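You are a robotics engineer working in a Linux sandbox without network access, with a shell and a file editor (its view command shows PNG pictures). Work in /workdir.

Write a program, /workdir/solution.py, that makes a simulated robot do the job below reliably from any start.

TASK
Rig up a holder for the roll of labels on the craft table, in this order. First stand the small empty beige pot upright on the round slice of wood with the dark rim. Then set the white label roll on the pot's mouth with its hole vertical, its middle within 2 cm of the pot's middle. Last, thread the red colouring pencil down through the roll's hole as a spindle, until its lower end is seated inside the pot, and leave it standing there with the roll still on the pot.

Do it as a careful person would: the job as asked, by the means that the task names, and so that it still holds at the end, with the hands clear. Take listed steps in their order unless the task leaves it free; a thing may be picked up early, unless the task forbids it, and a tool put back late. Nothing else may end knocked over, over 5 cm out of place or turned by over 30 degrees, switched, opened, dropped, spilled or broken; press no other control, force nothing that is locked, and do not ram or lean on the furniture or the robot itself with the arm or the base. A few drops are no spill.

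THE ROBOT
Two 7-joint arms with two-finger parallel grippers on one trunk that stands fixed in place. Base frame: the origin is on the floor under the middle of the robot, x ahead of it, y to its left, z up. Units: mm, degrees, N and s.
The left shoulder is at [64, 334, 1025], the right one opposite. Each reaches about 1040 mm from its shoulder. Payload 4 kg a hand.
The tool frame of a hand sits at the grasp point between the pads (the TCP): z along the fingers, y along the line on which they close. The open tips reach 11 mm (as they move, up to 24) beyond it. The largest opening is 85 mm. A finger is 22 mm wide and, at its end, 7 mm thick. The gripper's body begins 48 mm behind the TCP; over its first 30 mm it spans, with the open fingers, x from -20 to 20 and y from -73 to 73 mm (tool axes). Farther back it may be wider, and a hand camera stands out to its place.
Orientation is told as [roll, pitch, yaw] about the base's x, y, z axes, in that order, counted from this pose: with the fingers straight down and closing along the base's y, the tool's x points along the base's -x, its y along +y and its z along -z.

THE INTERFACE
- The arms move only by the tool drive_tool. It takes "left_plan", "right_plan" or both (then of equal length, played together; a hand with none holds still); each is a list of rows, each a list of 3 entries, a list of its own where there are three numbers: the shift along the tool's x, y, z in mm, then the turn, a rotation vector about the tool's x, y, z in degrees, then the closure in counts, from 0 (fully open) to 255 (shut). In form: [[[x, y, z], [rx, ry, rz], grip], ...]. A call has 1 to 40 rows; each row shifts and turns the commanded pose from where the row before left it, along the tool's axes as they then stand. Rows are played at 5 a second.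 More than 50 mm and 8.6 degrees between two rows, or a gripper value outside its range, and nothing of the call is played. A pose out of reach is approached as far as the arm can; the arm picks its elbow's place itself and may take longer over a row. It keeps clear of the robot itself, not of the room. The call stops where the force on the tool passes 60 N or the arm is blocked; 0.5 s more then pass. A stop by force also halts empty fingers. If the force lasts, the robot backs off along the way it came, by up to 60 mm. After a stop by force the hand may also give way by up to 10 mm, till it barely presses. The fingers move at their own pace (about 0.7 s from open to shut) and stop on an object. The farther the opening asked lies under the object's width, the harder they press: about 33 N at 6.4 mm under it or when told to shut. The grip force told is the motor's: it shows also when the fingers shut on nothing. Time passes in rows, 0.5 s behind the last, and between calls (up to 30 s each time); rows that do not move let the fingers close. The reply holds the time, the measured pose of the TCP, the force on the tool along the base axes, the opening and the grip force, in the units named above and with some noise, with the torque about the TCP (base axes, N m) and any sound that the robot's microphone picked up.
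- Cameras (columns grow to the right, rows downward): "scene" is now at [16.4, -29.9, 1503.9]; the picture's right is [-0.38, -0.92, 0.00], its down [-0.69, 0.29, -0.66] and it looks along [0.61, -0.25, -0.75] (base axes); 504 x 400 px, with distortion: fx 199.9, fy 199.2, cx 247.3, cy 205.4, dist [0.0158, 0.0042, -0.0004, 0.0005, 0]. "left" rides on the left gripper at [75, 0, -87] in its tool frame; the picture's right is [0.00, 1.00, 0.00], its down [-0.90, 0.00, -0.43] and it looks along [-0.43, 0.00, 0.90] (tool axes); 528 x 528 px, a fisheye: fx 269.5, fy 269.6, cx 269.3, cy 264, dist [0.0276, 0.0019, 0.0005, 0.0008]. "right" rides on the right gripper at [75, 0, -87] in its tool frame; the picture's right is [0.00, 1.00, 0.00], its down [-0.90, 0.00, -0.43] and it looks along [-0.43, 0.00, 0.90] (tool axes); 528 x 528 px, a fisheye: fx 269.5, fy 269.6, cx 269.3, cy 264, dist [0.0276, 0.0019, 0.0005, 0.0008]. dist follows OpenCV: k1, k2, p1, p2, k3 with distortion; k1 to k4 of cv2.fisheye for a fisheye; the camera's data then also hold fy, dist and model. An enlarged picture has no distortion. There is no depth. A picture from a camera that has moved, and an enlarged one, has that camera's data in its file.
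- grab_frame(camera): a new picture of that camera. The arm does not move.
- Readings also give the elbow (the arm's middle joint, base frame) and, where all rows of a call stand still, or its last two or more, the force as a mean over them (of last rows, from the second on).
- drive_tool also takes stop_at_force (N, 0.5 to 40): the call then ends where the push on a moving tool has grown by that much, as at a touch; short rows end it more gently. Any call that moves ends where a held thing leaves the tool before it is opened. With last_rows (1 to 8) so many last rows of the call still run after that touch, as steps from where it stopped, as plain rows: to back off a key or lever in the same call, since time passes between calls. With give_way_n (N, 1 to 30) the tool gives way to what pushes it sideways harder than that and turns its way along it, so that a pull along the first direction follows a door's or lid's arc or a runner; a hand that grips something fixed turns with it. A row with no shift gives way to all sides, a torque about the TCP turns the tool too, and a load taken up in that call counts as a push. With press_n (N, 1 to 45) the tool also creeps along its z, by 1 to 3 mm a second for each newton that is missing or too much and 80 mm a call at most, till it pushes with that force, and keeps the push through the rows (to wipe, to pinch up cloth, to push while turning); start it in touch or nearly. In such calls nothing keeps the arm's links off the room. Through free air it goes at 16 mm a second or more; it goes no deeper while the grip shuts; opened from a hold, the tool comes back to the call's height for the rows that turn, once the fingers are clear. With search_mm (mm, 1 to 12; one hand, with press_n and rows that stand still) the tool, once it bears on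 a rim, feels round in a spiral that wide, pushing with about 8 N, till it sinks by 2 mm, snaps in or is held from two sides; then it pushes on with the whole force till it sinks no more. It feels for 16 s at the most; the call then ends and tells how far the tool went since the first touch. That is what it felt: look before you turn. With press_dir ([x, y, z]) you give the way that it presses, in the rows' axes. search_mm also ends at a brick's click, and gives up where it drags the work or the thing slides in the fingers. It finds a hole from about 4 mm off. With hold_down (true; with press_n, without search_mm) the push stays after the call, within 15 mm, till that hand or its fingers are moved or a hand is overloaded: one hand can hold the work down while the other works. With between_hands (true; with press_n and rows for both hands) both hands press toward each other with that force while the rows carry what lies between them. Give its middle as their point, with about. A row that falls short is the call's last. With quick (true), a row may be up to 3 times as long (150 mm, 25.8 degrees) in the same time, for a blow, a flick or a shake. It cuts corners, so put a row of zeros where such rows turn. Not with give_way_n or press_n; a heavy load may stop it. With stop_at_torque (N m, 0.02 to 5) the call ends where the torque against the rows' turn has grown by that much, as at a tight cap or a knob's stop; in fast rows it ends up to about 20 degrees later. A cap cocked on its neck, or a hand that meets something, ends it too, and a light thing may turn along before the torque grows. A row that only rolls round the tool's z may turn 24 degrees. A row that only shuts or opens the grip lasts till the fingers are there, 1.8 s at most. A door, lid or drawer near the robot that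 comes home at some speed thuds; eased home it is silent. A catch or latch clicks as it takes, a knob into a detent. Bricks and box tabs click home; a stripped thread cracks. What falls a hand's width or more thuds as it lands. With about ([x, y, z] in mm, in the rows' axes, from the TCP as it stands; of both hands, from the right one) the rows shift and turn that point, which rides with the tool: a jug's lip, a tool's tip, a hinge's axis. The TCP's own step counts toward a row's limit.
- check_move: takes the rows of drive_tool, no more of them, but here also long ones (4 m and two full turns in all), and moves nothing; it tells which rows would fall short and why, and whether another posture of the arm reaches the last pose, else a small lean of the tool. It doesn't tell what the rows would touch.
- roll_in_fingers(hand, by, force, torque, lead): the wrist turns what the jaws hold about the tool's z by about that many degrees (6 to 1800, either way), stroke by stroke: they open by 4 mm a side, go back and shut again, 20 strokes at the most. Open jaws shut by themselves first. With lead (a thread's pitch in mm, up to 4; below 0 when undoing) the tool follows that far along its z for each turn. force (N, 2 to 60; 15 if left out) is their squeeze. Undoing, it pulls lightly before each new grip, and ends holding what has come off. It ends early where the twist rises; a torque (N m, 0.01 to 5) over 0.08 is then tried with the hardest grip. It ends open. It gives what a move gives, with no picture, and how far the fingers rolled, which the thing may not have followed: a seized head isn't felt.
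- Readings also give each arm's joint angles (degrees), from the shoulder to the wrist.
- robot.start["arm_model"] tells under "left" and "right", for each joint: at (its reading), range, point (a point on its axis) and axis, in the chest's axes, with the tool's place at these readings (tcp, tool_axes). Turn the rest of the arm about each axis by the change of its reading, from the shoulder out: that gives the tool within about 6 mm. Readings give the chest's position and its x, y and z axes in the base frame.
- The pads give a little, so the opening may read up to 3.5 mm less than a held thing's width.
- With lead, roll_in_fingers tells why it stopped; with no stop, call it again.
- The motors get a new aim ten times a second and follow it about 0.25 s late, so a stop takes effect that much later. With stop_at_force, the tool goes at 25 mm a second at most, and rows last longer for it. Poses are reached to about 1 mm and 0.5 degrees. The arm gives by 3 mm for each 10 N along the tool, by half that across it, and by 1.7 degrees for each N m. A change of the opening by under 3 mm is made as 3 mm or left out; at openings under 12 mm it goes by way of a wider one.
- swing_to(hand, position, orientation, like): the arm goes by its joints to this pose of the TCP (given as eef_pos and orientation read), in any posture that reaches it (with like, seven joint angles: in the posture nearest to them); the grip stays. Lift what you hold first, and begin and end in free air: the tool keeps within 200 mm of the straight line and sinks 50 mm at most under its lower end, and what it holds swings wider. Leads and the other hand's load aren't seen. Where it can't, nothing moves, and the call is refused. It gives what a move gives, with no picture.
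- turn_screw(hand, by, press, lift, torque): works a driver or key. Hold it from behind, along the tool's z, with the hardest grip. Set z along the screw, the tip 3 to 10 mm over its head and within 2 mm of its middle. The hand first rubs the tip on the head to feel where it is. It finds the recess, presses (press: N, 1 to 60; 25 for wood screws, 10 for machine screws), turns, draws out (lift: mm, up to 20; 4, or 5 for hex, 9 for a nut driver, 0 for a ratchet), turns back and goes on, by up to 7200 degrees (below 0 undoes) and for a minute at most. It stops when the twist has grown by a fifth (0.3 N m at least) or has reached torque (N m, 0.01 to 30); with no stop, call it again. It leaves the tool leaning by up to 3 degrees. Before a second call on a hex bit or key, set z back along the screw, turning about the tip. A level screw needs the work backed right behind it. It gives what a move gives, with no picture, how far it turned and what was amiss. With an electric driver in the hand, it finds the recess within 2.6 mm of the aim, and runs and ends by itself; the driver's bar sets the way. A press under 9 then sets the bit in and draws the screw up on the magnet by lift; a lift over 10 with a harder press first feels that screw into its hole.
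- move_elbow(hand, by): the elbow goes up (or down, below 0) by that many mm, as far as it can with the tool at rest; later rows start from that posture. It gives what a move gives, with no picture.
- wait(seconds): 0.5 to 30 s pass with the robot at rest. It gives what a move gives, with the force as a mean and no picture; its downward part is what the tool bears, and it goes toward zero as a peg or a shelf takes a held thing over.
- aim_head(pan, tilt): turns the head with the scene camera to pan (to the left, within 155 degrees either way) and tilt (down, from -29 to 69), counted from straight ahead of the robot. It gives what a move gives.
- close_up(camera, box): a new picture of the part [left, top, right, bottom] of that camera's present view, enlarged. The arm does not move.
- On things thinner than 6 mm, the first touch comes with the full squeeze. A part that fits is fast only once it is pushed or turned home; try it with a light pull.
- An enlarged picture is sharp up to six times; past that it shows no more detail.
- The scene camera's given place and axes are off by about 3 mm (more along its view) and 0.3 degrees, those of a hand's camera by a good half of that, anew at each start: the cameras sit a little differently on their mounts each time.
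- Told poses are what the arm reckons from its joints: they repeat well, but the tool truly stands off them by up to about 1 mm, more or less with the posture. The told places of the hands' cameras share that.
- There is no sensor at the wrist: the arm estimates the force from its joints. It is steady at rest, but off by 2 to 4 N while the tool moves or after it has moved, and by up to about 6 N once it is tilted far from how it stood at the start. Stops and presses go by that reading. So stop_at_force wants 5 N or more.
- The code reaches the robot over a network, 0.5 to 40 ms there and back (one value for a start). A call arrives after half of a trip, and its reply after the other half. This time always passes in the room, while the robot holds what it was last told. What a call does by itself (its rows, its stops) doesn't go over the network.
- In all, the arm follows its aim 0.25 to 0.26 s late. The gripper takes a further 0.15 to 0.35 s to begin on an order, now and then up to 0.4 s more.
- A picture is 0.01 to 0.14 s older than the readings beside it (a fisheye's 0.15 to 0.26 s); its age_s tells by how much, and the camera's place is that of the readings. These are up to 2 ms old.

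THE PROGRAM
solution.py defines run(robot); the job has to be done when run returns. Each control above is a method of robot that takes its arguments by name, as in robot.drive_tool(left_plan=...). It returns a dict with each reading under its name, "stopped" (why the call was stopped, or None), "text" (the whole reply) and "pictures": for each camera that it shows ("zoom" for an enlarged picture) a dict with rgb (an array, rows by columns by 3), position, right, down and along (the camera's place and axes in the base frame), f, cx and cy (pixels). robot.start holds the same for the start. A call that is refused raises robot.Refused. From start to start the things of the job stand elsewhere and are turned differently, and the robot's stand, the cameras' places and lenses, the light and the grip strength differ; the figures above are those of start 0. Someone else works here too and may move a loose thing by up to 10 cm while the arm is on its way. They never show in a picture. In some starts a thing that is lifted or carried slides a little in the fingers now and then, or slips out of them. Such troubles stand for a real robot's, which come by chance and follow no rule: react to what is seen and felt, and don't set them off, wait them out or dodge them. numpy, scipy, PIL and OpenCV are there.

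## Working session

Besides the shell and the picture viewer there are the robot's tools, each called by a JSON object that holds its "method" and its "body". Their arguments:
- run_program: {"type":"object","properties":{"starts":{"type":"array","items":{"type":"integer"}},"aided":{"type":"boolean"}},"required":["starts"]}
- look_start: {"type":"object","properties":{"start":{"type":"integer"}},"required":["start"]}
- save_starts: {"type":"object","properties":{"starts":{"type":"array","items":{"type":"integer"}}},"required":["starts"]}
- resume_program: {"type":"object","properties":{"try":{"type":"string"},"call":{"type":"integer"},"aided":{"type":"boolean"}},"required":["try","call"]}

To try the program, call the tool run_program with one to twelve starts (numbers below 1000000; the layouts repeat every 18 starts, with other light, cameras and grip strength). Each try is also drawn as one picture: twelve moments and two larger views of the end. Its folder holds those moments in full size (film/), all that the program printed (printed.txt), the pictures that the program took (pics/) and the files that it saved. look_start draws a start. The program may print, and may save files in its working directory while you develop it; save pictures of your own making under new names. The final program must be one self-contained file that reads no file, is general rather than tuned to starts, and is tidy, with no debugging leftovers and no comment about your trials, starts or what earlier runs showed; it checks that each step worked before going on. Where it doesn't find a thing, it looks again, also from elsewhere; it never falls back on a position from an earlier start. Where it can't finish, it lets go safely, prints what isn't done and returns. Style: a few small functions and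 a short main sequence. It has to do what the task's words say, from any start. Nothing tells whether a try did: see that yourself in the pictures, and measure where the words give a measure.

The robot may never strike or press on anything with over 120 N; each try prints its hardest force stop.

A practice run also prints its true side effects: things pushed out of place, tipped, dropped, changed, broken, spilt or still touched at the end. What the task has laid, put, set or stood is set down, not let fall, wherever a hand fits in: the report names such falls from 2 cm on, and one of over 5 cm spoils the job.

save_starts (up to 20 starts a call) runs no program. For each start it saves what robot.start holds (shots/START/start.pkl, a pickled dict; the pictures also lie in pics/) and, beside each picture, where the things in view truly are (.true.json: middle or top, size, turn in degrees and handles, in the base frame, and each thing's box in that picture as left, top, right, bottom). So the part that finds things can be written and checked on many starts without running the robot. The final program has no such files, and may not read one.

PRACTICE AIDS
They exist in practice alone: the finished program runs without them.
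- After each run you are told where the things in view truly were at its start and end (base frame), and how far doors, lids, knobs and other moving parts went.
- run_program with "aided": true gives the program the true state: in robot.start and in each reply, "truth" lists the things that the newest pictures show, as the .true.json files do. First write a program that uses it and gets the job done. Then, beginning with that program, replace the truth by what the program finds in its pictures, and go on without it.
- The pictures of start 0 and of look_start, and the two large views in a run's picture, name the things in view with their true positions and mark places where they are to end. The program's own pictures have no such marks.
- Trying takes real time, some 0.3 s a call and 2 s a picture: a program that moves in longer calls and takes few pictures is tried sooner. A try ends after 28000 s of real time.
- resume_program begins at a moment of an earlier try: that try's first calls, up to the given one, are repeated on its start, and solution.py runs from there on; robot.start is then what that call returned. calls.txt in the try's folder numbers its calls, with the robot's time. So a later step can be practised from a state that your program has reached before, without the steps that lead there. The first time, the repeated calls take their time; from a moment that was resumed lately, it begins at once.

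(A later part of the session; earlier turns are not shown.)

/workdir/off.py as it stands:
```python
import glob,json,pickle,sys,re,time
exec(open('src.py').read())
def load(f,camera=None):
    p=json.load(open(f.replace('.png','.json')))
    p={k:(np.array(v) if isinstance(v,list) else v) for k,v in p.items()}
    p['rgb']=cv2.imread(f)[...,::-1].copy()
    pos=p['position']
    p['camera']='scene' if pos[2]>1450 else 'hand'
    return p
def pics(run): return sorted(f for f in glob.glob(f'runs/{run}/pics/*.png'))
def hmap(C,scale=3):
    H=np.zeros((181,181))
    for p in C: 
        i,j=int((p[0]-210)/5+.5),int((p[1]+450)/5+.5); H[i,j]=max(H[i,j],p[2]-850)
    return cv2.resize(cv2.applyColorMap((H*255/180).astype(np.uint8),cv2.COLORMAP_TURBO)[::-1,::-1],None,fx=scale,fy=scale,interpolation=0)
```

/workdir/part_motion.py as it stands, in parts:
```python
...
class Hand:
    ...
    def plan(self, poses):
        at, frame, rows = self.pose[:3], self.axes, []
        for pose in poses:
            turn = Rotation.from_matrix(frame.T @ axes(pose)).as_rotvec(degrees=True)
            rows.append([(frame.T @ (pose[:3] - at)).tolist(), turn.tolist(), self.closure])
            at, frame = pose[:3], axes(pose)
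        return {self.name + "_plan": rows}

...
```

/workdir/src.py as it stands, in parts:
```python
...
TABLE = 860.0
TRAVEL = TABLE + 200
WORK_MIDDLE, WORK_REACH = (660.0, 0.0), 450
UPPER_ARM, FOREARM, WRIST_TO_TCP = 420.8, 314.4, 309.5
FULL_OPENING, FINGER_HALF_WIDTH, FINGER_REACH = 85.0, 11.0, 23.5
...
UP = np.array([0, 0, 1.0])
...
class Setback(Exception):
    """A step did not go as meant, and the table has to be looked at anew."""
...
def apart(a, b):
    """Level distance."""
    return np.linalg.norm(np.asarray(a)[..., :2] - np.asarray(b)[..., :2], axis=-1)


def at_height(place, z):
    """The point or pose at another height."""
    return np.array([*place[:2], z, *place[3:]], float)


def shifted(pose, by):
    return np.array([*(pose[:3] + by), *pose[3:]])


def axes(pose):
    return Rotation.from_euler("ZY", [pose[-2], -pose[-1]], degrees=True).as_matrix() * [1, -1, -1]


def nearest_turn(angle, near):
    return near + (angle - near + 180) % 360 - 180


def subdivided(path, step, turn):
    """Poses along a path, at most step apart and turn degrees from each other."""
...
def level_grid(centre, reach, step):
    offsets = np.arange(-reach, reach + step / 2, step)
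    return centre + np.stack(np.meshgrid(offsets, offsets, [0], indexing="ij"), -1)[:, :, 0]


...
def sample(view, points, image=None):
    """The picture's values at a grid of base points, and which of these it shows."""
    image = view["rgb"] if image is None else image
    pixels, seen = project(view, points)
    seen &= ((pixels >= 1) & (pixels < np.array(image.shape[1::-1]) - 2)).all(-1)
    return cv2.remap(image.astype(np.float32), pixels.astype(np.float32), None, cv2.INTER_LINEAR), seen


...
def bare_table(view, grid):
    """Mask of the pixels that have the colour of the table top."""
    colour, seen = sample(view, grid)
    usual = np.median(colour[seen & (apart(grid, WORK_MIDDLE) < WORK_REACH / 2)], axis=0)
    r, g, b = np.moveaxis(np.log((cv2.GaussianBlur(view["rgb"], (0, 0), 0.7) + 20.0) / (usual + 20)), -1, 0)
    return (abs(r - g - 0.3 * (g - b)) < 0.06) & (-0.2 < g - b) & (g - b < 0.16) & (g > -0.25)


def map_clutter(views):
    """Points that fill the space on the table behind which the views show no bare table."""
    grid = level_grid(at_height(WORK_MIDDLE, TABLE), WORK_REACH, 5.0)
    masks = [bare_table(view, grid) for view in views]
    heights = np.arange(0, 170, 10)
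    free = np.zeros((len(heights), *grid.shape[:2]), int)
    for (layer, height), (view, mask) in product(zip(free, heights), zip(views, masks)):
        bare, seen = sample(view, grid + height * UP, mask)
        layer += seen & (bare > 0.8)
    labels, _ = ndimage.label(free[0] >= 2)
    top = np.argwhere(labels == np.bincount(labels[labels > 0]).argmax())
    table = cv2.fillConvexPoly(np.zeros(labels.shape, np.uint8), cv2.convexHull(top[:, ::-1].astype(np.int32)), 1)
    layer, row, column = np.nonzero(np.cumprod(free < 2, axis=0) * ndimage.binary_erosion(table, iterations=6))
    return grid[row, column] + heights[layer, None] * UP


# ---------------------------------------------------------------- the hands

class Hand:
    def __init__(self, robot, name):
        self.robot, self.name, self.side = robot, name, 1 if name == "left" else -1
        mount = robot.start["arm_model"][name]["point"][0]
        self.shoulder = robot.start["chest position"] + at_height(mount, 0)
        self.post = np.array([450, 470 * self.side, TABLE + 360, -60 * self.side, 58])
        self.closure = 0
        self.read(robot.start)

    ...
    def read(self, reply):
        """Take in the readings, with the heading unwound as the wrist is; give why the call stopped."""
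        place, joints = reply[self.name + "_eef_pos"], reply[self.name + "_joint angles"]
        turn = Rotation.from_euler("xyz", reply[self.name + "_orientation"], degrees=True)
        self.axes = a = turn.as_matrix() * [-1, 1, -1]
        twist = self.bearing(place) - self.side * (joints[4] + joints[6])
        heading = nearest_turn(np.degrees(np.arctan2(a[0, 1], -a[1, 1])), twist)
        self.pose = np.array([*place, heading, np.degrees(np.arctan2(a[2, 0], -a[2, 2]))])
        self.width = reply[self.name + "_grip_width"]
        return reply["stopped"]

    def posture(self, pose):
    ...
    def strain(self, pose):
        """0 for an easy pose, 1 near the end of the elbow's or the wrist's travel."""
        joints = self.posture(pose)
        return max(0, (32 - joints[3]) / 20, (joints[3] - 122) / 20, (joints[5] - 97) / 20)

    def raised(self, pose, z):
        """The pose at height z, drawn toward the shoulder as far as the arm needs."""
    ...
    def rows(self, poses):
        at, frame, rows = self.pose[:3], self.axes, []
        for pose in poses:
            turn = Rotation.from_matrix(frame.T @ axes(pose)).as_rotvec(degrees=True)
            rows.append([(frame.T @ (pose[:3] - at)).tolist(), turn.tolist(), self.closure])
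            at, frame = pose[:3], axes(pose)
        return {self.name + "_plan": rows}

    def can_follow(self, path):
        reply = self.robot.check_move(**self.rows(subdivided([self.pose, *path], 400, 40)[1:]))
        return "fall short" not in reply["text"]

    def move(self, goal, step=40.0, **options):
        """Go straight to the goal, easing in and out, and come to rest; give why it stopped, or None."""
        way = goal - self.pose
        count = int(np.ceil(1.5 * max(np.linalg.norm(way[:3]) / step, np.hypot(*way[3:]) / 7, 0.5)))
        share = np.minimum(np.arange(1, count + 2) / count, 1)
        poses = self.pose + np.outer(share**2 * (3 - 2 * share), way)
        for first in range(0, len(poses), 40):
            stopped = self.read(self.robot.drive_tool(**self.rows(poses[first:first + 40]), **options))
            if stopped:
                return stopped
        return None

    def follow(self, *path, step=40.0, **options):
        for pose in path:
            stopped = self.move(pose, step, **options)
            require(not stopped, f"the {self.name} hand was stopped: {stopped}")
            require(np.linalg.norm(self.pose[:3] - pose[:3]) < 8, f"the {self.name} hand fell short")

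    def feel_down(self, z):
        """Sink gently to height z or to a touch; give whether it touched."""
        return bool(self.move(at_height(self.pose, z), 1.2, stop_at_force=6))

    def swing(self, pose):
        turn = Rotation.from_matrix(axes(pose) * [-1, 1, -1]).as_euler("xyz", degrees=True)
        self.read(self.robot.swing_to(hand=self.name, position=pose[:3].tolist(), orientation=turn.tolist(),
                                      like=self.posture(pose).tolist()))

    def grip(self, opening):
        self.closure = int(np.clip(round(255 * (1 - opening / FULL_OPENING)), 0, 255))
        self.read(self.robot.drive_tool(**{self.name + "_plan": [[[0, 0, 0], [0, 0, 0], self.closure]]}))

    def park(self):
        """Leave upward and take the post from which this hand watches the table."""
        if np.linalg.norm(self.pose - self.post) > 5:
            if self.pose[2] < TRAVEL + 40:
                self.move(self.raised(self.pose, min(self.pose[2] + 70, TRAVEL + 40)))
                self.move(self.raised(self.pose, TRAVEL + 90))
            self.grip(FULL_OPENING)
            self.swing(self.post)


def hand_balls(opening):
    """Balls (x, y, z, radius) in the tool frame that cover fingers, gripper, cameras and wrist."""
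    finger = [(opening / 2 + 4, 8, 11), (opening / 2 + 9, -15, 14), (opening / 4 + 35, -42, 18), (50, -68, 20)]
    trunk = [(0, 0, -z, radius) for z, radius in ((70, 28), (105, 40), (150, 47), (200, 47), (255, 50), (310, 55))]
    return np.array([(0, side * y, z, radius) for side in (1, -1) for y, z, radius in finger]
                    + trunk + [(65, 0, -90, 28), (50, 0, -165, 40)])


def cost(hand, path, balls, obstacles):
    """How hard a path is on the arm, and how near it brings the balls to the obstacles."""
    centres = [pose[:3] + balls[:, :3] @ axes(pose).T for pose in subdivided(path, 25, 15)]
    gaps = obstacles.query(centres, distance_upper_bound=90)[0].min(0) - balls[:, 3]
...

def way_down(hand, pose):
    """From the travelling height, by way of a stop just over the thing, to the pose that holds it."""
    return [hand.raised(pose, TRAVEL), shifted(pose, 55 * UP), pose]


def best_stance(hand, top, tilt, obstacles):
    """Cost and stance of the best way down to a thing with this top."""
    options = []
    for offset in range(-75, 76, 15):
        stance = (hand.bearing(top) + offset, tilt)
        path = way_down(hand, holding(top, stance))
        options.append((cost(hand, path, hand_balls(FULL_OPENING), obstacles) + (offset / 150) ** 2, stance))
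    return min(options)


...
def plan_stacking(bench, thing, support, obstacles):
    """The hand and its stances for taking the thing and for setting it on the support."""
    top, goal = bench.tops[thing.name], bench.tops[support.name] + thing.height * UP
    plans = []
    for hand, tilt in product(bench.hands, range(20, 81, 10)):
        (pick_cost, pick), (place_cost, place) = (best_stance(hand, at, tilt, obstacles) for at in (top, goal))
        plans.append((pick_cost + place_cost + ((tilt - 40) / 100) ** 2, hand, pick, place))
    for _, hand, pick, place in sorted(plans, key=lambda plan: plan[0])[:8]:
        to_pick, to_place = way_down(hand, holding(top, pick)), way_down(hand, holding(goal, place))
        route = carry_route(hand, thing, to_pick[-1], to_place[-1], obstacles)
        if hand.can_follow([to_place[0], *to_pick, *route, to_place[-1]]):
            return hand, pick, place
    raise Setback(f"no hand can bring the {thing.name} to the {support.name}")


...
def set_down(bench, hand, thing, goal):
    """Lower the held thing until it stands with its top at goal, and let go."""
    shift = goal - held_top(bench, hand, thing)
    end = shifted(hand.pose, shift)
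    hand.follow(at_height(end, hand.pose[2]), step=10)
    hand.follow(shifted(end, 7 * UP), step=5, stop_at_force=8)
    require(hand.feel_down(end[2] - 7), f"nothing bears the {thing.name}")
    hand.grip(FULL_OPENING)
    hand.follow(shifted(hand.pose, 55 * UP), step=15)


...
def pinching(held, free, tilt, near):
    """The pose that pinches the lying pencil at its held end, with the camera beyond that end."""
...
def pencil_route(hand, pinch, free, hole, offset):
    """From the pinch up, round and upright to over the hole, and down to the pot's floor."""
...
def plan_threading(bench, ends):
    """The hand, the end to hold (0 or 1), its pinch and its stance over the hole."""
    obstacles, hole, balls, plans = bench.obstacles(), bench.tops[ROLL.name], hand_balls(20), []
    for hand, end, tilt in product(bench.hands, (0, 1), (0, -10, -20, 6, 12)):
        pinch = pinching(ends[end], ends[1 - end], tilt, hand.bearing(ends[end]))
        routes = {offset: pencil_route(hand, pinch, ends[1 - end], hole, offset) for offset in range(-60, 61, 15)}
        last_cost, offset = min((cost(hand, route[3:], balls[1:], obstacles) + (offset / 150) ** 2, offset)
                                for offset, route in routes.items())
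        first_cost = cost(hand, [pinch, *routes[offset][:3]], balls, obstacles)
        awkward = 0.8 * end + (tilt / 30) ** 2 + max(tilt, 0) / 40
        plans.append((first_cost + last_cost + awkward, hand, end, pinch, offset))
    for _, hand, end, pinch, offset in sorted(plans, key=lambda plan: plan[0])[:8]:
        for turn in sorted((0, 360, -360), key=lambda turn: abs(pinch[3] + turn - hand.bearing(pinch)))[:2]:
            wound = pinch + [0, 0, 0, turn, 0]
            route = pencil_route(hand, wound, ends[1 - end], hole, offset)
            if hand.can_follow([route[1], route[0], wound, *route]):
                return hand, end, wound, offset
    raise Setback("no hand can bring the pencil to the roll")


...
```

```bash
cd /workdir && cat runs/005_start0/log.txt | cut -c1-260 | head -70; ls runs/005_start0 runs/005_start0/pics | head -60
```

```text
[   1.3] #1 drive_tool l [374.2, 35.6, 1253.3] [-0.1, -0.1, 0.0] q [43, 21, 0, 41, 0, 117, 137] F [0.0, 0.0, 0.0] w 85.1 0.1   
[   1.3]       TRUE stir stick pot [874.0, -225.0, 900.0] -111.0 0 [860.0, 940.0]
[   1.3]       TRUE wood round [669.0, -209.0, 864.0] -174.0 0 [860.0, 868.0]
[   1.3]       TRUE label roll [425.0, -78.0, 890.0] 43.0 0 [860.0, 920.0]
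[   1.3]       TRUE colouring pencil [600.0, -68.0, 863.0] 11.0 0 [860.0, 867.0]
[   7.7] #2 swing_to l [449.9, 470.0, 1220.0] [0.2, 57.8, 120.0] q [-88, 28, -55, 76, -35, 93, 95] F [-2.0, 1.4, 2.5] w 85.1 0.0   
[   8.5] #3 drive_tool r [392.9, -238.1, 1154.0] [0.0, 0.0, 0.0] q [-45, 21, -87, 81, 22, 98, 140] F [0.2, -0.9, 0.5] w 85.1 0.0   
[  12.0] #4 swing_to r [449.8, -470.4, 1219.7] [-0.3, 58.2, -120.2] q [-88, 28, -55, 77, -35, 93, 95] F [-0.9, 0.2, 1.1] w 85.1 0.1   
[  13.3] #5 aim_head {'pan': 0, 'tilt': 46}
[  13.3] #6 grab_frame {'camera': 'scene'}
[  13.3] #7 grab_frame {'camera': 'left'}
[  13.3] #8 grab_frame {'camera': 'right'}
[  13.3] #9 close_up {'camera': 'scene', 'box': [137, 129, 356, 307]}
[  13.3] #10 close_up {'camera': 'left', 'box': [114, 50, 454, 358]}
[  13.3] #11 close_up {'camera': 'right', 'box': [82, 51, 422, 358]}
[  21.0] #12 swing_to l [400.1, 130.0, 1170.0] [-0.2, 19.9, 164.9] q [-47, 15, -102, 88, 27, 80, -40] F [1.0, 1.2, 0.3] w 85.1 0.0   
[  21.0] #13 grab_frame {'camera': 'left'}
[  24.5] #14 swing_to l [640.1, 129.9, 1170.1] [0.2, 19.8, 165.1] q [3, 33, -40, 48, 27, 86, -17] F [1.1, 1.1, -0.7] w 85.1 0.1   
[  24.5] #15 grab_frame {'camera': 'left'}
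[  25.3] #16 drive_tool l [640.2, 129.9, 1169.8] [0.2, 19.8, 165.1] q [3, 33, -40, 48, 27, 86, -17] F [0.9, 1.0, -0.7] w 85.1 0.0   
[  31.7] #17 swing_to l [450.2, 470.3, 1219.8] [-0.3, 58.1, 119.8] q [-88, 28, -56, 77, -35, 92, 96] F [-2.2, 2.2, 2.3] w 85.1 0.1   
[  39.2] #18 swing_to r [400.0, -130.0, 1169.9] [0.2, 19.8, -165.0] q [-47, 14, -102, 88, 27, 79, -39] F [1.1, -1.1, -0.4] w 85.1 0.1   
[  39.2] #19 grab_frame {'camera': 'right'}
[  42.7] #20 swing_to r [639.3, -130.3, 1169.8] [-0.3, 19.8, -165.4] q [2, 33, -40, 48, 27, 86, -17] F [-0.9, -2.4, 0.0] w 85.1 0.0   
[  42.7] #21 grab_frame {'camera': 'right'}
[  43.5] #22 drive_tool r [640.4, -130.1, 1169.5] [-0.3, 19.8, -165.4] q [3, 33, -40, 48, 27, 86, -17] F [-0.2, -2.6, 1.4] w 85.1 0.1   
[  49.8] #23 swing_to r [449.7, -470.4, 1219.8] [-0.1, 57.8, -120.2] q [-88, 28, -56, 77, -35, 92, 95] F [-0.3, 1.0, 0.5] w 85.1 0.0   
[  49.8] find_pencil [['scene', 'left', 'right', 'left', 'left', 'right', 'right'], [660.0, 0.0], 450] -> [[678.0, -49.9, 863.5], [540.9, -78.0, 863.5]]
[  49.8] find ['label roll', ['scene', 'left', 'right', 'left', 'left', 'right', 'right'], [660.0, 0.0, 1008.0], 450] -> None
[  49.8] find ['label roll', ['scene', 'left', 'right', 'left', 'left', 'right', 'right'], [660.0, 0.0, 920.0], 450] -> [425.5, -78.7, 920.0]
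[  49.8] find ['pot', ['scene', 'left', 'right', 'left', 'left', 'right', 'right'], [660.0, 0.0, 944.0], 450] -> [873.7, -225.5, 944.0]
[  49.8] find ['wood round', ['scene', 'left', 'right', 'left', 'left', 'right', 'right'], [873.7, -225.5, 868.0], 50] -> None
[  49.8] find ['wood round', ['scene', 'left', 'right', 'left', 'left', 'right', 'right'], [660.0, 0.0, 868.0], 450] -> [669.9, -210.8, 868.0]
[  49.8] carry_route ['right', 'pot', [870.7, -225.1, 918.5, -7.7, 80.0], [667.6, -212.8, 926.5, 41.0, 80.0], '.'] -> [[870.7, -225.1, 1078.0, -7.7, 80.0], [772.4, -219.1, 1078.0, 15.9, 80.0], [772.4, -219.1, 1078.0, 15.9, 80.0], [667.6, -212.8, 1078.0, 41.0, 
[  49.8] #24 check_move right every row is in reach
[  49.8] plan_stacking ['.', 'pot', 'wood round', '.'] -> ['right', [-7.7, 80], [41.0, 80]]
[  59.0] #25 drive_tool r [668.1, -211.7, 1061.6] [1.3, 80.3, -137.7] q [-47, 44, -52, 115, -120, 35, 173] F [-1.4, -0.6, 1.0] w 85.1 0.1   
[  59.0] #26 grab_frame {'camera': 'right'}
[  59.0] find ['wood round', ['right'], [669.9, -210.8, 868.0], 20] -> None
[  60.2] #27 drive_tool r [668.9, -211.9, 1100.4] [-0.6, 80.0, -139.5] q [-48, 38, -52, 113, -114, 33, 161] F [-1.1, -1.0, 0.1] w 85.1 0.0   
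[  61.3] #28 drive_tool r [668.0, -212.1, 1150.0] [-0.7, 80.2, -139.6] q [-52, 34, -58, 110, -105, 30, 148] F [-2.5, -0.7, 1.0] w 85.1 0.1   
[  62.0] #29 drive_tool r [668.0, -212.0, 1149.5] [-1.0, 80.2, -140.0] q [-52, 34, -58, 110, -106, 30, 148] F [-2.6, -0.7, 1.0] w 85.1 0.0   
[  66.3] #30 swing_to r [450.1, -469.9, 1220.0] [-0.1, 58.2, -120.1] q [-88, 28, -55, 77, -36, 93, 96] F [-1.9, -1.2, 1.1] w 85.1 0.1   
[  66.3] #31 close_up {'camera': 'scene', 'box': [137, 129, 356, 307]}
[  66.3] #32 close_up {'camera': 'left', 'box': [114, 50, 454, 358]}
[  66.3] #33 close_up {'camera': 'right', 'box': [82, 51, 422, 358]}
[  73.9] #34 swing_to l [400.2, 129.7, 1170.2] [0.0, 19.7, 164.8] q [-47, 15, -102, 88, 27, 80, -39] F [-0.3, 2.1, -0.7] w 85.1 0.0   
[  73.9] #35 grab_frame {'camera': 'left'}
[  77.4] #36 swing_to l [639.7, 130.0, 1170.0] [0.0, 20.0, 165.1] q [2, 33, -41, 48, 28, 85, -17] F [0.1, 1.6, 0.0] w 85.1 0.1   
[  77.4] #37 grab_frame {'camera': 'left'}
[  78.2] #38 drive_tool l [639.7, 130.0, 1170.0] [0.0, 20.1, 165.1] q [2, 33, -41, 49, 28, 85, -17] F [0.1, 1.8, 0.1] w 85.1 0.0   
[  84.5] #39 swing_to l [449.4, 470.3, 1219.9] [-0.1, 57.8, 120.1] q [-88, 28, -56, 77, -35, 92, 95] F [-0.9, 1.4, 3.3] w 85.1 0.0   
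[  92.0] #40 swing_to r [400.1, -130.4, 1170.2] [0.3, 20.1, -164.8] q [-48, 15, -103, 88, 27, 79, -40] F [-1.0, -1.6, -0.2] w 85.1 0.1   
[  92.0] #41 grab_frame {'camera': 'right'}
[  95.5] #42 swing_to r [640.3, -130.2, 1169.7] [-0.1, 19.8, -165.3] q [3, 33, -41, 48, 28, 86, -17] F [-0.5, -2.8, 0.2] w 85.1 0.1   
[  95.5] #43 grab_frame {'camera': 'right'}
[  96.3] #44 drive_tool r [640.0, -130.3, 1170.1] [-0.1, 19.8, -165.3] q [3, 33, -41, 48, 28, 86, -17] F [-0.6, -2.9, 0.2] w 85.1 0.1   
[ 102.7] #45 swing_to r [449.9, -469.9, 1219.5] [0.2, 58.0, -119.9] q [-89, 28, -56, 77, -35, 92, 95] F [-1.2, 0.3, 1.2] w 85.1 0.0   
[ 102.7] find_pencil [['scene', 'left', 'right', 'left', 'left', 'right', 'right'], [660.0, 0.0], 450] -> [[678.0, -50.1, 863.5], [540.6, -78.1, 863.5]]
[ 102.7] find ['label roll', ['scene', 'left', 'right', 'left', 'left', 'right', 'right'], [660.0, 0.0, 1008.0], 450] -> None
[ 102.7] find ['label roll', ['scene', 'left', 'right', 'left', 'left', 'right', 'right'], [660.0, 0.0, 920.0], 450] -> [425.4, -78.8, 920.0]
[ 102.7] find ['pot', ['scene', 'left', 'right', 'left', 'left', 'right', 'right'], [660.0, 0.0, 944.0], 450] -> [872.9, -224.8, 944.0]
[ 102.7] find ['wood round', ['scene', 'left', 'right', 'left', 'left', 'right', 'right'], [872.9, -224.8, 868.0], 50] -> None
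[ 102.7] find ['wood round', ['scene', 'left', 'right', 'left', 'left', 'right', 'right'], [660.0, 0.0, 868.0], 450] -> [669.6, -210.7, 868.0]
[ 102.7] carry_route ['right', 'pot', [870.0, -224.4, 918.5, -7.6, 80.0], [667.4, -212.6, 926.5, 41.1, 80.0], '.'] -> [[870.0, -224.4, 1078.0, -7.6, 80.0], [772.2, -218.7, 1078.0, 15.9, 80.0], [772.2, -218.7, 1078.0, 15.9, 80.0], [667.4, -212.6, 1078.0, 41.1, 
[ 102.7] #46 check_move right every row is in reach
[ 102.7] plan_stacking ['.', 'pot', 'wood round', '.'] -> ['right', [-7.6, 80], [41.1, 80]]
[ 111.9] #47 drive_tool r [666.7, -212.5, 1060.4] [-0.4, 79.8, -139.4] q [-48, 45, -53, 116, -120, 33, 173] F [-1.3, -0.7, 1.3] w 85.1 0.1   
[ 111.9] #48 grab_frame {'camera': 'right'}
[ 111.9] find ['wood round', ['right'], [669.6, -210.7, 868.0], 20] -> None
runs/005_start0:
calls.txt
film
film.png
log.txt
pics
printed.txt
solution.py

runs/005_start0/pics:
000_left.json
000_left.png
000_right.json
000_right.png
000_scene.json
000_scene.png
008_scene.json
008_scene.png
009_left.json
009_left.png
010_right.json
010_right.png
011_zoom.json
011_zoom.png
012_zoom.json
012_zoom.png
013_zoom.json
013_zoom.png
016_left.json
016_left.png
018_left.json
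018_left.png
024_right.json
024_right.png
026_right.json
026_right.png
033_right.json
033_right.png
040_zoom.json
040_zoom.png
041_zoom.json
041_zoom.png
042_zoom.json
042_zoom.png
045_left.json
045_left.png
047_left.json
047_left.png
053_right.json
053_right.png
055_right.json
055_right.png
062_right.json
062_right.png
068_zoom.json
068_zoom.png
069_zoom.json
069_zoom.png
070_zoom.json
070_zoom.png
```

```bash
cd /workdir && python3 - <<'E'
import json,pickle
for s in range(18):
    seen={}
    for c in ['scene','left','right']:
        t=json.load(open(f'shots/{s}/pics/000_{c}.true.json'))
        for th in t['things']:
            n=th['name']
            if n in ('stir stick pot','wood round','label roll','colouring pencil') or 'sharp' in n or 'dauber' in n or 'embos' in n:
                if 'crank' in n: continue
                if n not in seen: seen[n]=th
    print(s,' | '.join(f"{n[:9]} {[round(v) for v in th['centre'][:2]]}"+(f" y{th.get('yaw')}" if 'pencil' in n else '') for n,th in sorted(seen.items())))
E
```

```text
0 colouring [600, -68] y11.0 | label rol [425, -78] | pencil sh [390, 70] y0.0 | stir stic [874, -225] | wood roun [669, -209]
1 colouring [615, 185] y5.0 | label rol [650, 277] | stir stic [691, -262] | wood roun [674, -16]
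2 colouring [471, -77] y-132.0 | foam daub [770, 100] | label rol [656, -163] | pencil sh [390, 120] y0.0 | stir stic [806, 16] | wood roun [643, -2]
3 colouring [665, 52] y7.0 | label rol [430, 14] | pencil sh [390, 170] y0.0 | stir stic [875, 16] | wood roun [667, -43]
4 colouring [669, -11] y-36.0 | label rol [546, -172] | pencil sh [390, 70] y0.0 | seal embo [390, 465] | stir stic [977, -63] | wood roun [823, -216]
5 colouring [496, -62] y-80.0 | label rol [352, -58] | pencil sh [390, 70] y0.0 | seal embo [390, 465] | stir stic [939, -72] | wood roun [628, -154]
6 colouring [601, -44] y43.0 | label rol [404, -66] | pencil sh [440, 170] y0.0 | seal embo [440, 520] | seal embo [440, 565] | stir stic [924, 41] | wood roun [771, -84]
7 colouring [607, 148] y-176.0 | label rol [522, 227] | stir stic [518, -256] | wood roun [640, -125]
8 colouring [423, -19] y16.0 | label rol [637, -158] | pencil sh [440, 120] y0.0 | seal embo [440, 470] | seal embo [440, 515] | stir stic [897, -15] | wood roun [757, -116]
9 colouring [657, -65] y-179.0 | label rol [425, -87] | pencil sh [390, 120] y0.0 | seal embo [390, 515] | stir stic [906, -101] | wood roun [629, -128]
10 colouring [594, -39] y-92.0 | label rol [465, -44] | pencil sh [390, 70] y0.0 | seal embo [390, 420] | seal embo [390, 465] | stir stic [881, -112] | wood roun [663, -35]
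11 colouring [403, -13] y-26.0 | label rol [546, 49] | pencil sh [390, 120] y0.0 | seal embo [390, 470] | seal embo [390, 515] | stir stic [701, 33] | wood roun [815, -167]
12 colouring [737, 268] y15.0 | label rol [567, 169] | stir stic [505, -249] | wood roun [609, 38]
13 colouring [489, 139] y-82.0 | label rol [541, -152] | pencil sh [390, 120] y0.0 | seal embo [390, 515] | stir stic [693, 45] | wood roun [658, -109]
14 colouring [499, 159] y93.0 | foam daub [770, 100] | label rol [436, -68] | pencil sh [390, 120] y0.0 | stir stic [973, -124] | wood roun [711, -8]
15 colouring [578, -8] y-79.0 | label rol [482, -111] | pencil sh [390, 170] y0.0 | stir stic [764, 64] | wood roun [668, -78]
16 colouring [610, 100] y176.0 | label rol [589, -1] | pencil sh [390, 170] y0.0 | stir stic [961, -120] | wood roun [693, -78]
17 colouring [577, 17] y6.0 | label rol [434, -23] | pencil sh [390, 120] y0.0 | stir stic [781, -113] | wood roun [910, -76]
```

```bash
cd /workdir && cat sheet.py; python3 sheet.py pics/a.png 4 450 runs/005_start0/pics/{011_zoom,012_zoom,013_zoom,016_left,018_left,024_right,026_right,033_right}.png
```

```text
import sys
from PIL import Image, ImageDraw
def sheet(files,out,cols=3,size=None):
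    ims=[Image.open(f).convert('RGB') for f in files]
    if size: ims=[i.resize((size,int(i.height*size/i.width)),Image.LANCZOS) for i in ims]
    w=max(i.width for i in ims);h=max(i.height for i in ims)
    W=Image.new('RGB',(w*min(cols,len(ims)),h*((len(ims)+cols-1)//cols)))
    for k,i in enumerate(ims):
        ImageDraw.Draw(i).text((3,3),'/'.join(files[k].split('/')[-3:]).replace('pics/',''),fill=(0,255,0))
        W.paste(i,((k%cols)*w,(k//cols)*h))
    W.save(out)
if __name__=='__main__':
    sheet(sys.argv[4:],sys.argv[1],int(sys.argv[2]),int(sys.argv[3]) or None)
```

View /workdir/pics/a.png

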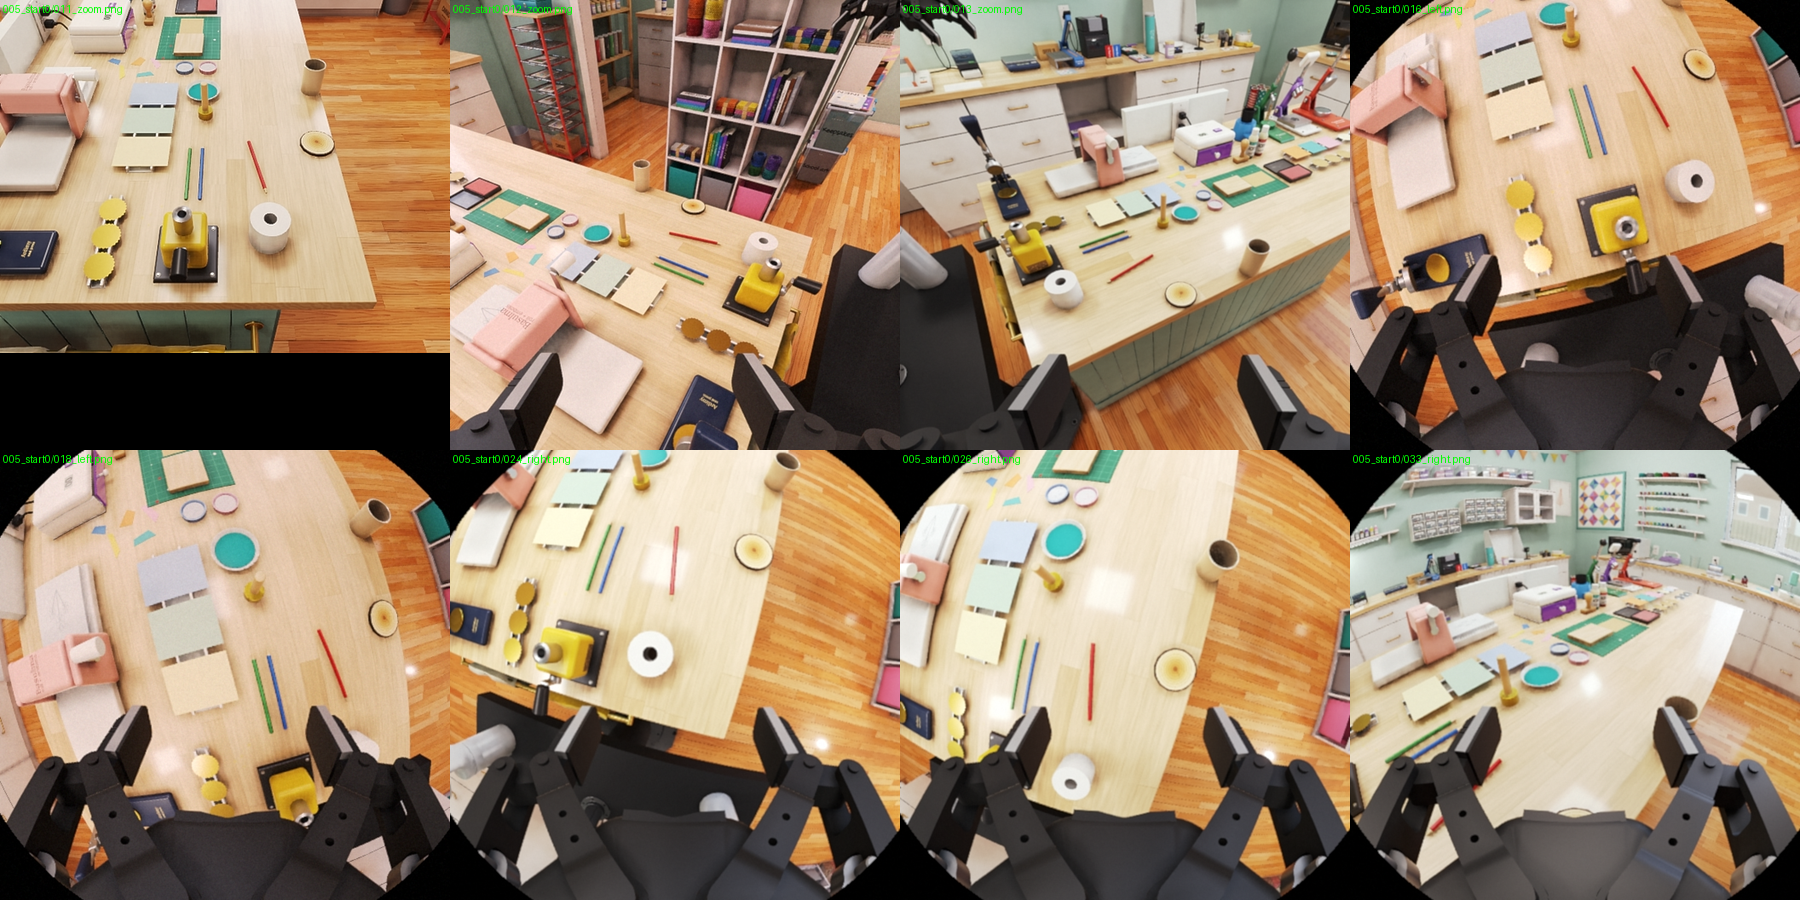

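```bash
cd /workdir && cat > t_cl.py <<'E'
exec(open('off.py').read())
fs=[f for f in pics('005_start0') if int(f.split('/')[-1][:3]) in (11,12,13,16,18,24,26)]
views=[load(f) for f in fs]
grid = level_grid(at_height(WORK_MIDDLE, TABLE), WORK_REACH, 5.0)
ms=[bare_table(v,grid) for v in views]
ims=[cv2.resize(np.where(m[...,None],v['rgb']//3,v['rgb'])[...,::-1].astype(np.uint8),(500,500)) for m,v in zip(ms,views)]
C=map_clutter(views)
ims.append(cv2.resize(hmap(C),(500,500),interpolation=0))
cv2.imwrite('pics/a.png',np.vstack([np.hstack(ims[:4]),np.hstack(ims[4:])]))
E
python3 t_cl.py
```

```text
(no output)
```

View /workdir/pics/a.png

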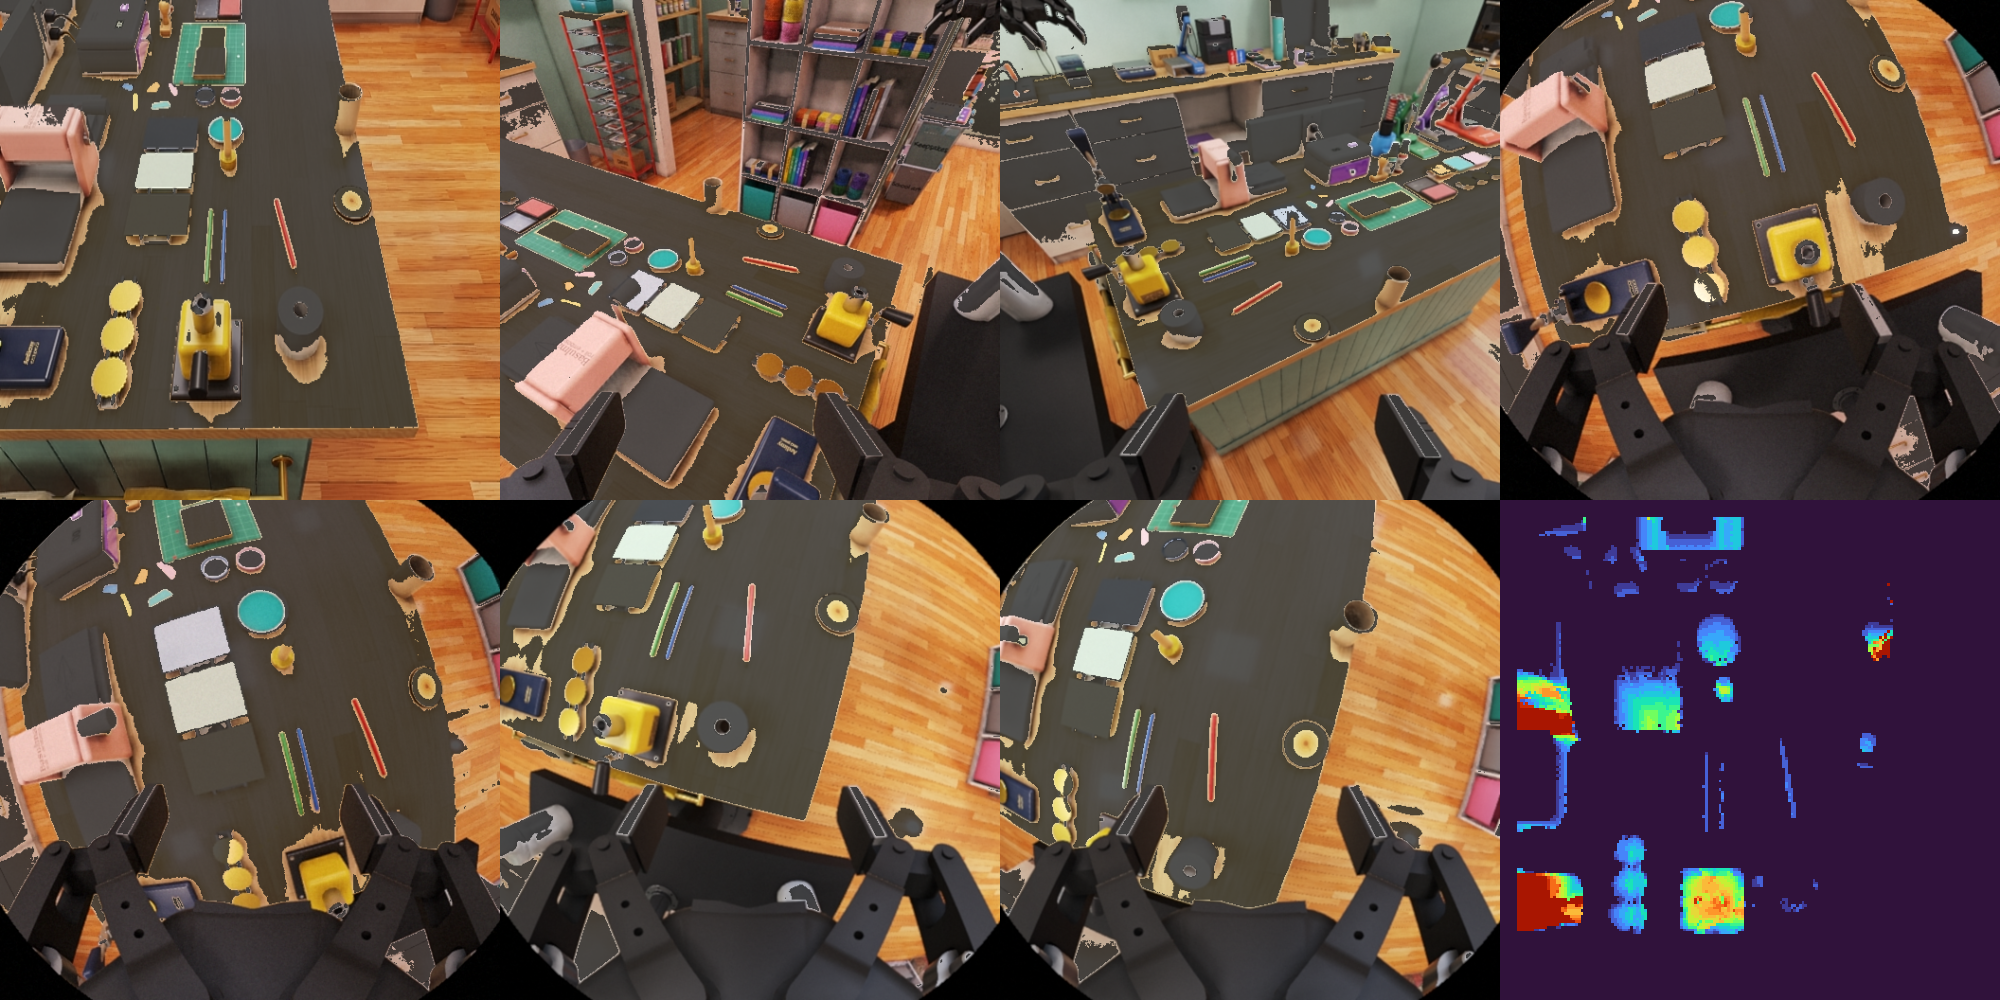

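```bash
cd /workdir && python3 - <<'E'
s=open('src.py').read()
old=s[s.index('def map_clutter'):s.index('# ---------------------------------------------------------------- the hands')]
new='''def map_clutter(views):
    """Points that fill the space on the table where it hides the bare top from the views."""
    grid = level_grid(at_height(WORK_MIDDLE, TABLE), WORK_REACH, 5.0)
    shown = [sample(view, grid, bare_table(view, grid)) for view in views]
    labels, _ = ndimage.label(sum(seen & (bare > 0.8) for bare, seen in shown) >= 2)
    top = np.argwhere(labels == np.bincount(labels[labels > 0]).argmax())
    table = cv2.fillConvexPoly(np.zeros(labels.shape, np.uint8), cv2.convexHull(top[:, ::-1].astype(np.int32)), 1)
    heights = np.arange(0, 170, 10)
    free, hidden = np.zeros((2, len(heights), *table.shape), int)
    for (layer, height), view in product(enumerate(heights), views):
        eye = view["position"]
        behind = eye + (grid + height * UP - eye) * (eye[2] - TABLE) / (eye[2] - TABLE - height)
        on_table = ndimage.map_coordinates(table, np.moveaxis(behind - grid[0, 0], -1, 0)[:2] / 5.0, order=0) > 0
        bare, seen = sample(view, behind, bare_table(view, grid))
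        free[layer] += seen & (bare > 0.8)
        hidden[layer] += seen & (bare <= 0.8) & on_table
    filled = np.cumprod((free < 2) & (hidden > free), axis=0) * ndimage.binary_erosion(table, iterations=4)
    layer, row, column = np.nonzero(filled)
    return grid[row, column] + heights[layer, None] * UP


'''
open('src.py','w').write(s.replace(old,new))
E
cat > t_cl2.py <<'E'
exec(open('off.py').read())
ims=[]
fs=[f for f in pics('005_start0') if int(f.split('/')[-1][:3]) in (11,12,13,16,18,24,26)]
views=[load(f) for f in fs]
t=time.time();C=map_clutter(views);print(time.time()-t)
ims.append(hmap(C))
cv2.imwrite('pics/a.png',np.hstack(ims))
E
python3 t_cl2.py
```

```text
1.5759797096252441
```

View /workdir/pics/a.png

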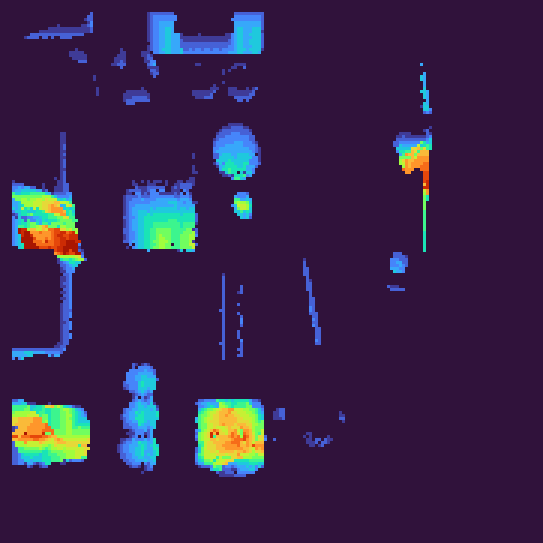

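```bash
cd /workdir && cat > t_cl3.py <<'E'
exec(open('off.py').read())
fs=[f for f in pics('005_start0') if int(f.split('/')[-1][:3]) in (11,12,13,16,18,24,26)]
views=[load(f) for f in fs]
grid = level_grid(at_height(WORK_MIDDLE, TABLE), WORK_REACH, 5.0)
np.set_printoptions(precision=2,suppress=True,linewidth=200)
P={'potshadow':(835,-225,860),'potshadow2':(820,-228,860),'rollshadow':(385,-78,860),'dauber':(770,50,865),'handle':(770,50,930),'floor':(800,-270,860)}
for n,p in P.items():
    print(n)
    out=[]
    for v in views:
        colour, seen = sample(v, grid)
        usual = np.median(colour[seen & (apart(grid, WORK_MIDDLE) < WORK_REACH / 2)], axis=0)
        c,s=sample(v,np.array([[p]],float))
        r,g,b=np.log((c[0,0]+20)/(usual+20))
        out.append(f"({r-g-0.3*(g-b):.2f} {g-b:.2f} {g:.2f})" if s[0,0] else '-')
    print('  ',*out)
E
python3 t_cl3.py
```

```text
potshadow
   (0.08 0.25 -0.31) (0.07 0.21 -0.26) (0.04 0.11 -0.16) (0.03 0.21 -0.16) (0.07 0.19 -0.23) (0.02 0.20 -0.16) (0.04 0.21 -0.20)
potshadow2
   (0.02 0.15 -0.13) (0.02 0.15 -0.12) (0.01 0.04 -0.04) (0.01 0.17 -0.12) (0.04 0.17 -0.16) (-0.01 0.16 -0.09) (-0.00 0.15 -0.08)
rollshadow
   (0.19 0.26 -0.71) (-0.02 -0.12 0.13) (0.12 0.12 -0.41) (0.18 0.25 -0.67) - (-0.01 -0.08 0.07) (0.04 -0.07 -0.66)
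dauber
   (-0.04 0.84 -0.44) (-0.04 0.93 -0.52) (0.04 0.91 -0.68) (-0.12 0.68 -0.11) (-0.07 0.70 -0.29) (-0.08 0.90 -0.39) (-0.16 0.88 -0.24)
handle
   (0.09 0.44 -0.39) (0.04 0.26 -0.23) (0.12 0.36 -0.46) (0.06 0.38 -0.31) (0.03 0.35 -0.25) (0.07 0.47 -0.37) (0.10 0.43 -0.37)
floor
   (0.07 0.32 -0.21) (0.07 -0.07 -0.26) (-0.04 0.06 -0.69) (0.15 0.43 -0.35) (0.28 0.45 -0.56) (0.13 0.37 -0.33) (0.16 0.42 -0.43)
```

```bash
cd /workdir && python3 - <<'E'
import pickle
d=pickle.load(open('shots/0/start.pkl','rb'))
print(d['arm_model']['left']['range'])
s=open('src.py').read()
def rep(a,b,new):
    global s
    i=s.index(a); j=s.index(b,i)
    s=s[:i]+new+s[j:]
def sub(a,b):
    global s
    assert s.count(a)==1,(a,s.count(a))
    s=s.replace(a,b)
sub("(abs(r - g - 0.3 * (g - b)) < 0.06) & (-0.2 < g - b) & (g - b < 0.16) & (g > -0.25)","(abs(r - g - 0.3 * (g - b)) < 0.07) & (abs(g - b) < 0.23) & (g > -0.3)")
rep('def map_clutter','# ---------------------------------------------------------------- the hands','''def map_clutter(views):
    """Points that fill the space on the table behind which the views show no bare table."""
    grid = level_grid(at_height(WORK_MIDDLE, TABLE), WORK_REACH, 5.0)
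    masks = [bare_table(view, grid) for view in views]
    heights = np.arange(0, 170, 10)
    free = np.zeros((len(heights), *grid.shape[:2]), int)
    for (layer, height), (view, mask) in product(zip(free, heights), zip(views, masks)):
        bare, seen = sample(view, grid + height * UP, mask)
        layer += seen & (bare > 0.8)
    labels, _ = ndimage.label(ndimage.binary_opening(free[0] >= 4, iterations=2))
    top = np.argwhere(labels == np.bincount(labels[labels > 0]).argmax())
    table = cv2.fillConvexPoly(np.zeros(labels.shape, np.uint8), cv2.convexHull(top[:, ::-1].astype(np.int32)), 1)
    layer, row, column = np.nonzero(np.cumprod(free < 2, axis=0) * ndimage.binary_erosion(table, iterations=4))
    return grid[row, column] + heights[layer, None] * UP


''')
open('src.py','w').write(s)
E
python3 t_cl2.py
```

```text
[[-175.0, 175.0], [-126.0, 126.0], [-175.0, 175.0], [2.0, 145.0], [-175.0, 175.0], [-117.0, 117.0], [-175.0, 175.0]]
0.2653636932373047
```

View /workdir/pics/a.png

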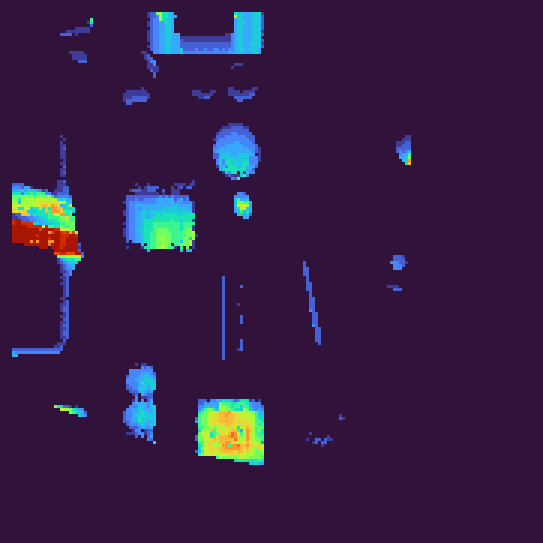

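```bash
cd /workdir && cat > ed.py <<'E'
s=open('src.py').read()
def rep(a,b,new):
    global s
    assert s.count(a)==1,(a,s.count(a))
    i=s.index(a); j=s.index(b,i) if b else len(s)
    s=s[:i]+new+s[j:]
def sub(a,b):
    global s
    assert s.count(a)==1,(a,s.count(a))
    s=s.replace(a,b)
def save(): open('src.py','w').write(s)
E
python3 - <<'E'
exec(open('ed.py').read())
sub("free[0] >= 4, iterations=2","free[0] >= 3, iterations=2")
sub("TRAVEL = TABLE + 200\n","TRAVEL, SWING = TABLE + 200, TABLE + 290\n")
sub("        self.closure = 0\n","        self.closure, self.trail = 0, []\n")
sub("""        self.width = reply[self.name + "_grip_width"]
""","""        self.width = reply[self.name + "_grip_width"]
        self.holds = self.width > 3 and reply[self.name + "_finger_force"] > 5
""")
sub("(joints[5] - 97) / 20)","(joints[5] - 97) / 20,\n                   (abs(joints[6]) - 165) / 20)")
rep("    def can_follow(self, path):","    def move(self",'''    def get_ready(self, path):
        """Swing to above the path's start; give whether all of the path is in reach from there."""
        self.swing(self.raised(path[0], SWING))
        unwind = [0, 0, 0, nearest_turn(path[0][3], self.pose[3]) - path[0][3], 0]
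        poses = subdivided([self.pose, *(pose + unwind for pose in path)], 400, 40)
        return "fall short" not in self.robot.check_move(**self.rows(poses[1:]))["text"]

''')
sub("""        way = goal - self.pose
""","""        self.trail.append(self.pose)
        way = goal - self.pose
""")
rep("    def grip(self, opening):","def hand_balls",'''    def grip(self, opening):
        self.closure, self.trail = int(np.clip(round(255 * (1 - opening / FULL_OPENING)), 0, 255)), []
        self.read(self.robot.drive_tool(**{self.name + "_plan": [[[0, 0, 0], [0, 0, 0], self.closure]]}))

    def put_back(self):
        """Carry the held thing back the way it came, and set it down where it was taken."""
        origin, *way = self.trail or [self.pose]
        for pose in reversed(way):
            self.move(pose, 15)
        self.feel_down(origin[2] - 2)
        self.grip(self.width + 20)

    def park(self):
        """Leave upward with empty fingers and take the post from which this hand watches the table."""
        if self.holds:
            self.put_back()
        if np.linalg.norm(self.pose - self.post) > 5:
            if self.pose[2] < SWING - 20:
                self.move(self.raised(self.pose, min(self.pose[2] + 70, SWING)), 20)
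                self.move(self.raised(self.pose, SWING))
            self.grip(FULL_OPENING)
            self.swing(self.post)


''')
rep("def way_down(hand, pose):","def best_stance",'''def backed_off(pose, rise):
    """The pose moved up and, if it leans far, back too, so that its camera keeps the place in sight."""
    way = axes((pose[3], max(0, pose[4] - 30)))[:, 2]
    return shifted(pose, rise * way / way[2])


def way_down(hand, pose):
    """From the travelling height, by way of a stop just over the thing, to the pose that holds it."""
    return [hand.raised(backed_off(pose, TRAVEL - pose[2]), TRAVEL), backed_off(pose, 55), pose]


''')
sub("range(20, 81, 10)","range(20, 71, 10)")
sub("""        if hand.can_follow([to_place[0], *to_pick, *route, to_place[-1]]):
            return hand, pick, place
""","""        if hand.get_ready([to_place[0], *to_pick, *route, *to_place[::-1]]):
            return hand, pick, place
        hand.park()
""")
sub("    hand.follow(shifted(hand.pose, 55 * UP), step=15)\n","    hand.follow(backed_off(hand.pose, 55), step=15)\n")
sub("TRAVEL + 90)\n    seated","SWING)\n    seated")
rep("    for _, hand, end, pinch, offset in sorted(plans","    raise Setback(\"no hand can bring the pencil",'''    for _, hand, end, pinch, offset in sorted(plans, key=lambda plan: plan[0])[:8]:
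        route = pencil_route(hand, pinch, ends[1 - end], hole, offset)
        if hand.get_ready([route[1], route[0], pinch, *route]):
            return hand, end, pinching(ends[end], ends[1 - end], pinch[4], hand.pose[3]), offset
        hand.park()
''')
save()
E
grep -n "TRAVEL" src.py
```

```text
17:TRAVEL, SWING = TABLE + 200, TABLE + 290
458:    return [hand.raised(backed_off(pose, TRAVEL - pose[2]), TRAVEL), backed_off(pose, 55), pose]
589:    return [hand.raised(pinch, pinch[2] + 60), hand.raised(pinch, TRAVEL), turning, over, seated]
613:    for z in (TRAVEL, pinch[2] + 60):
```

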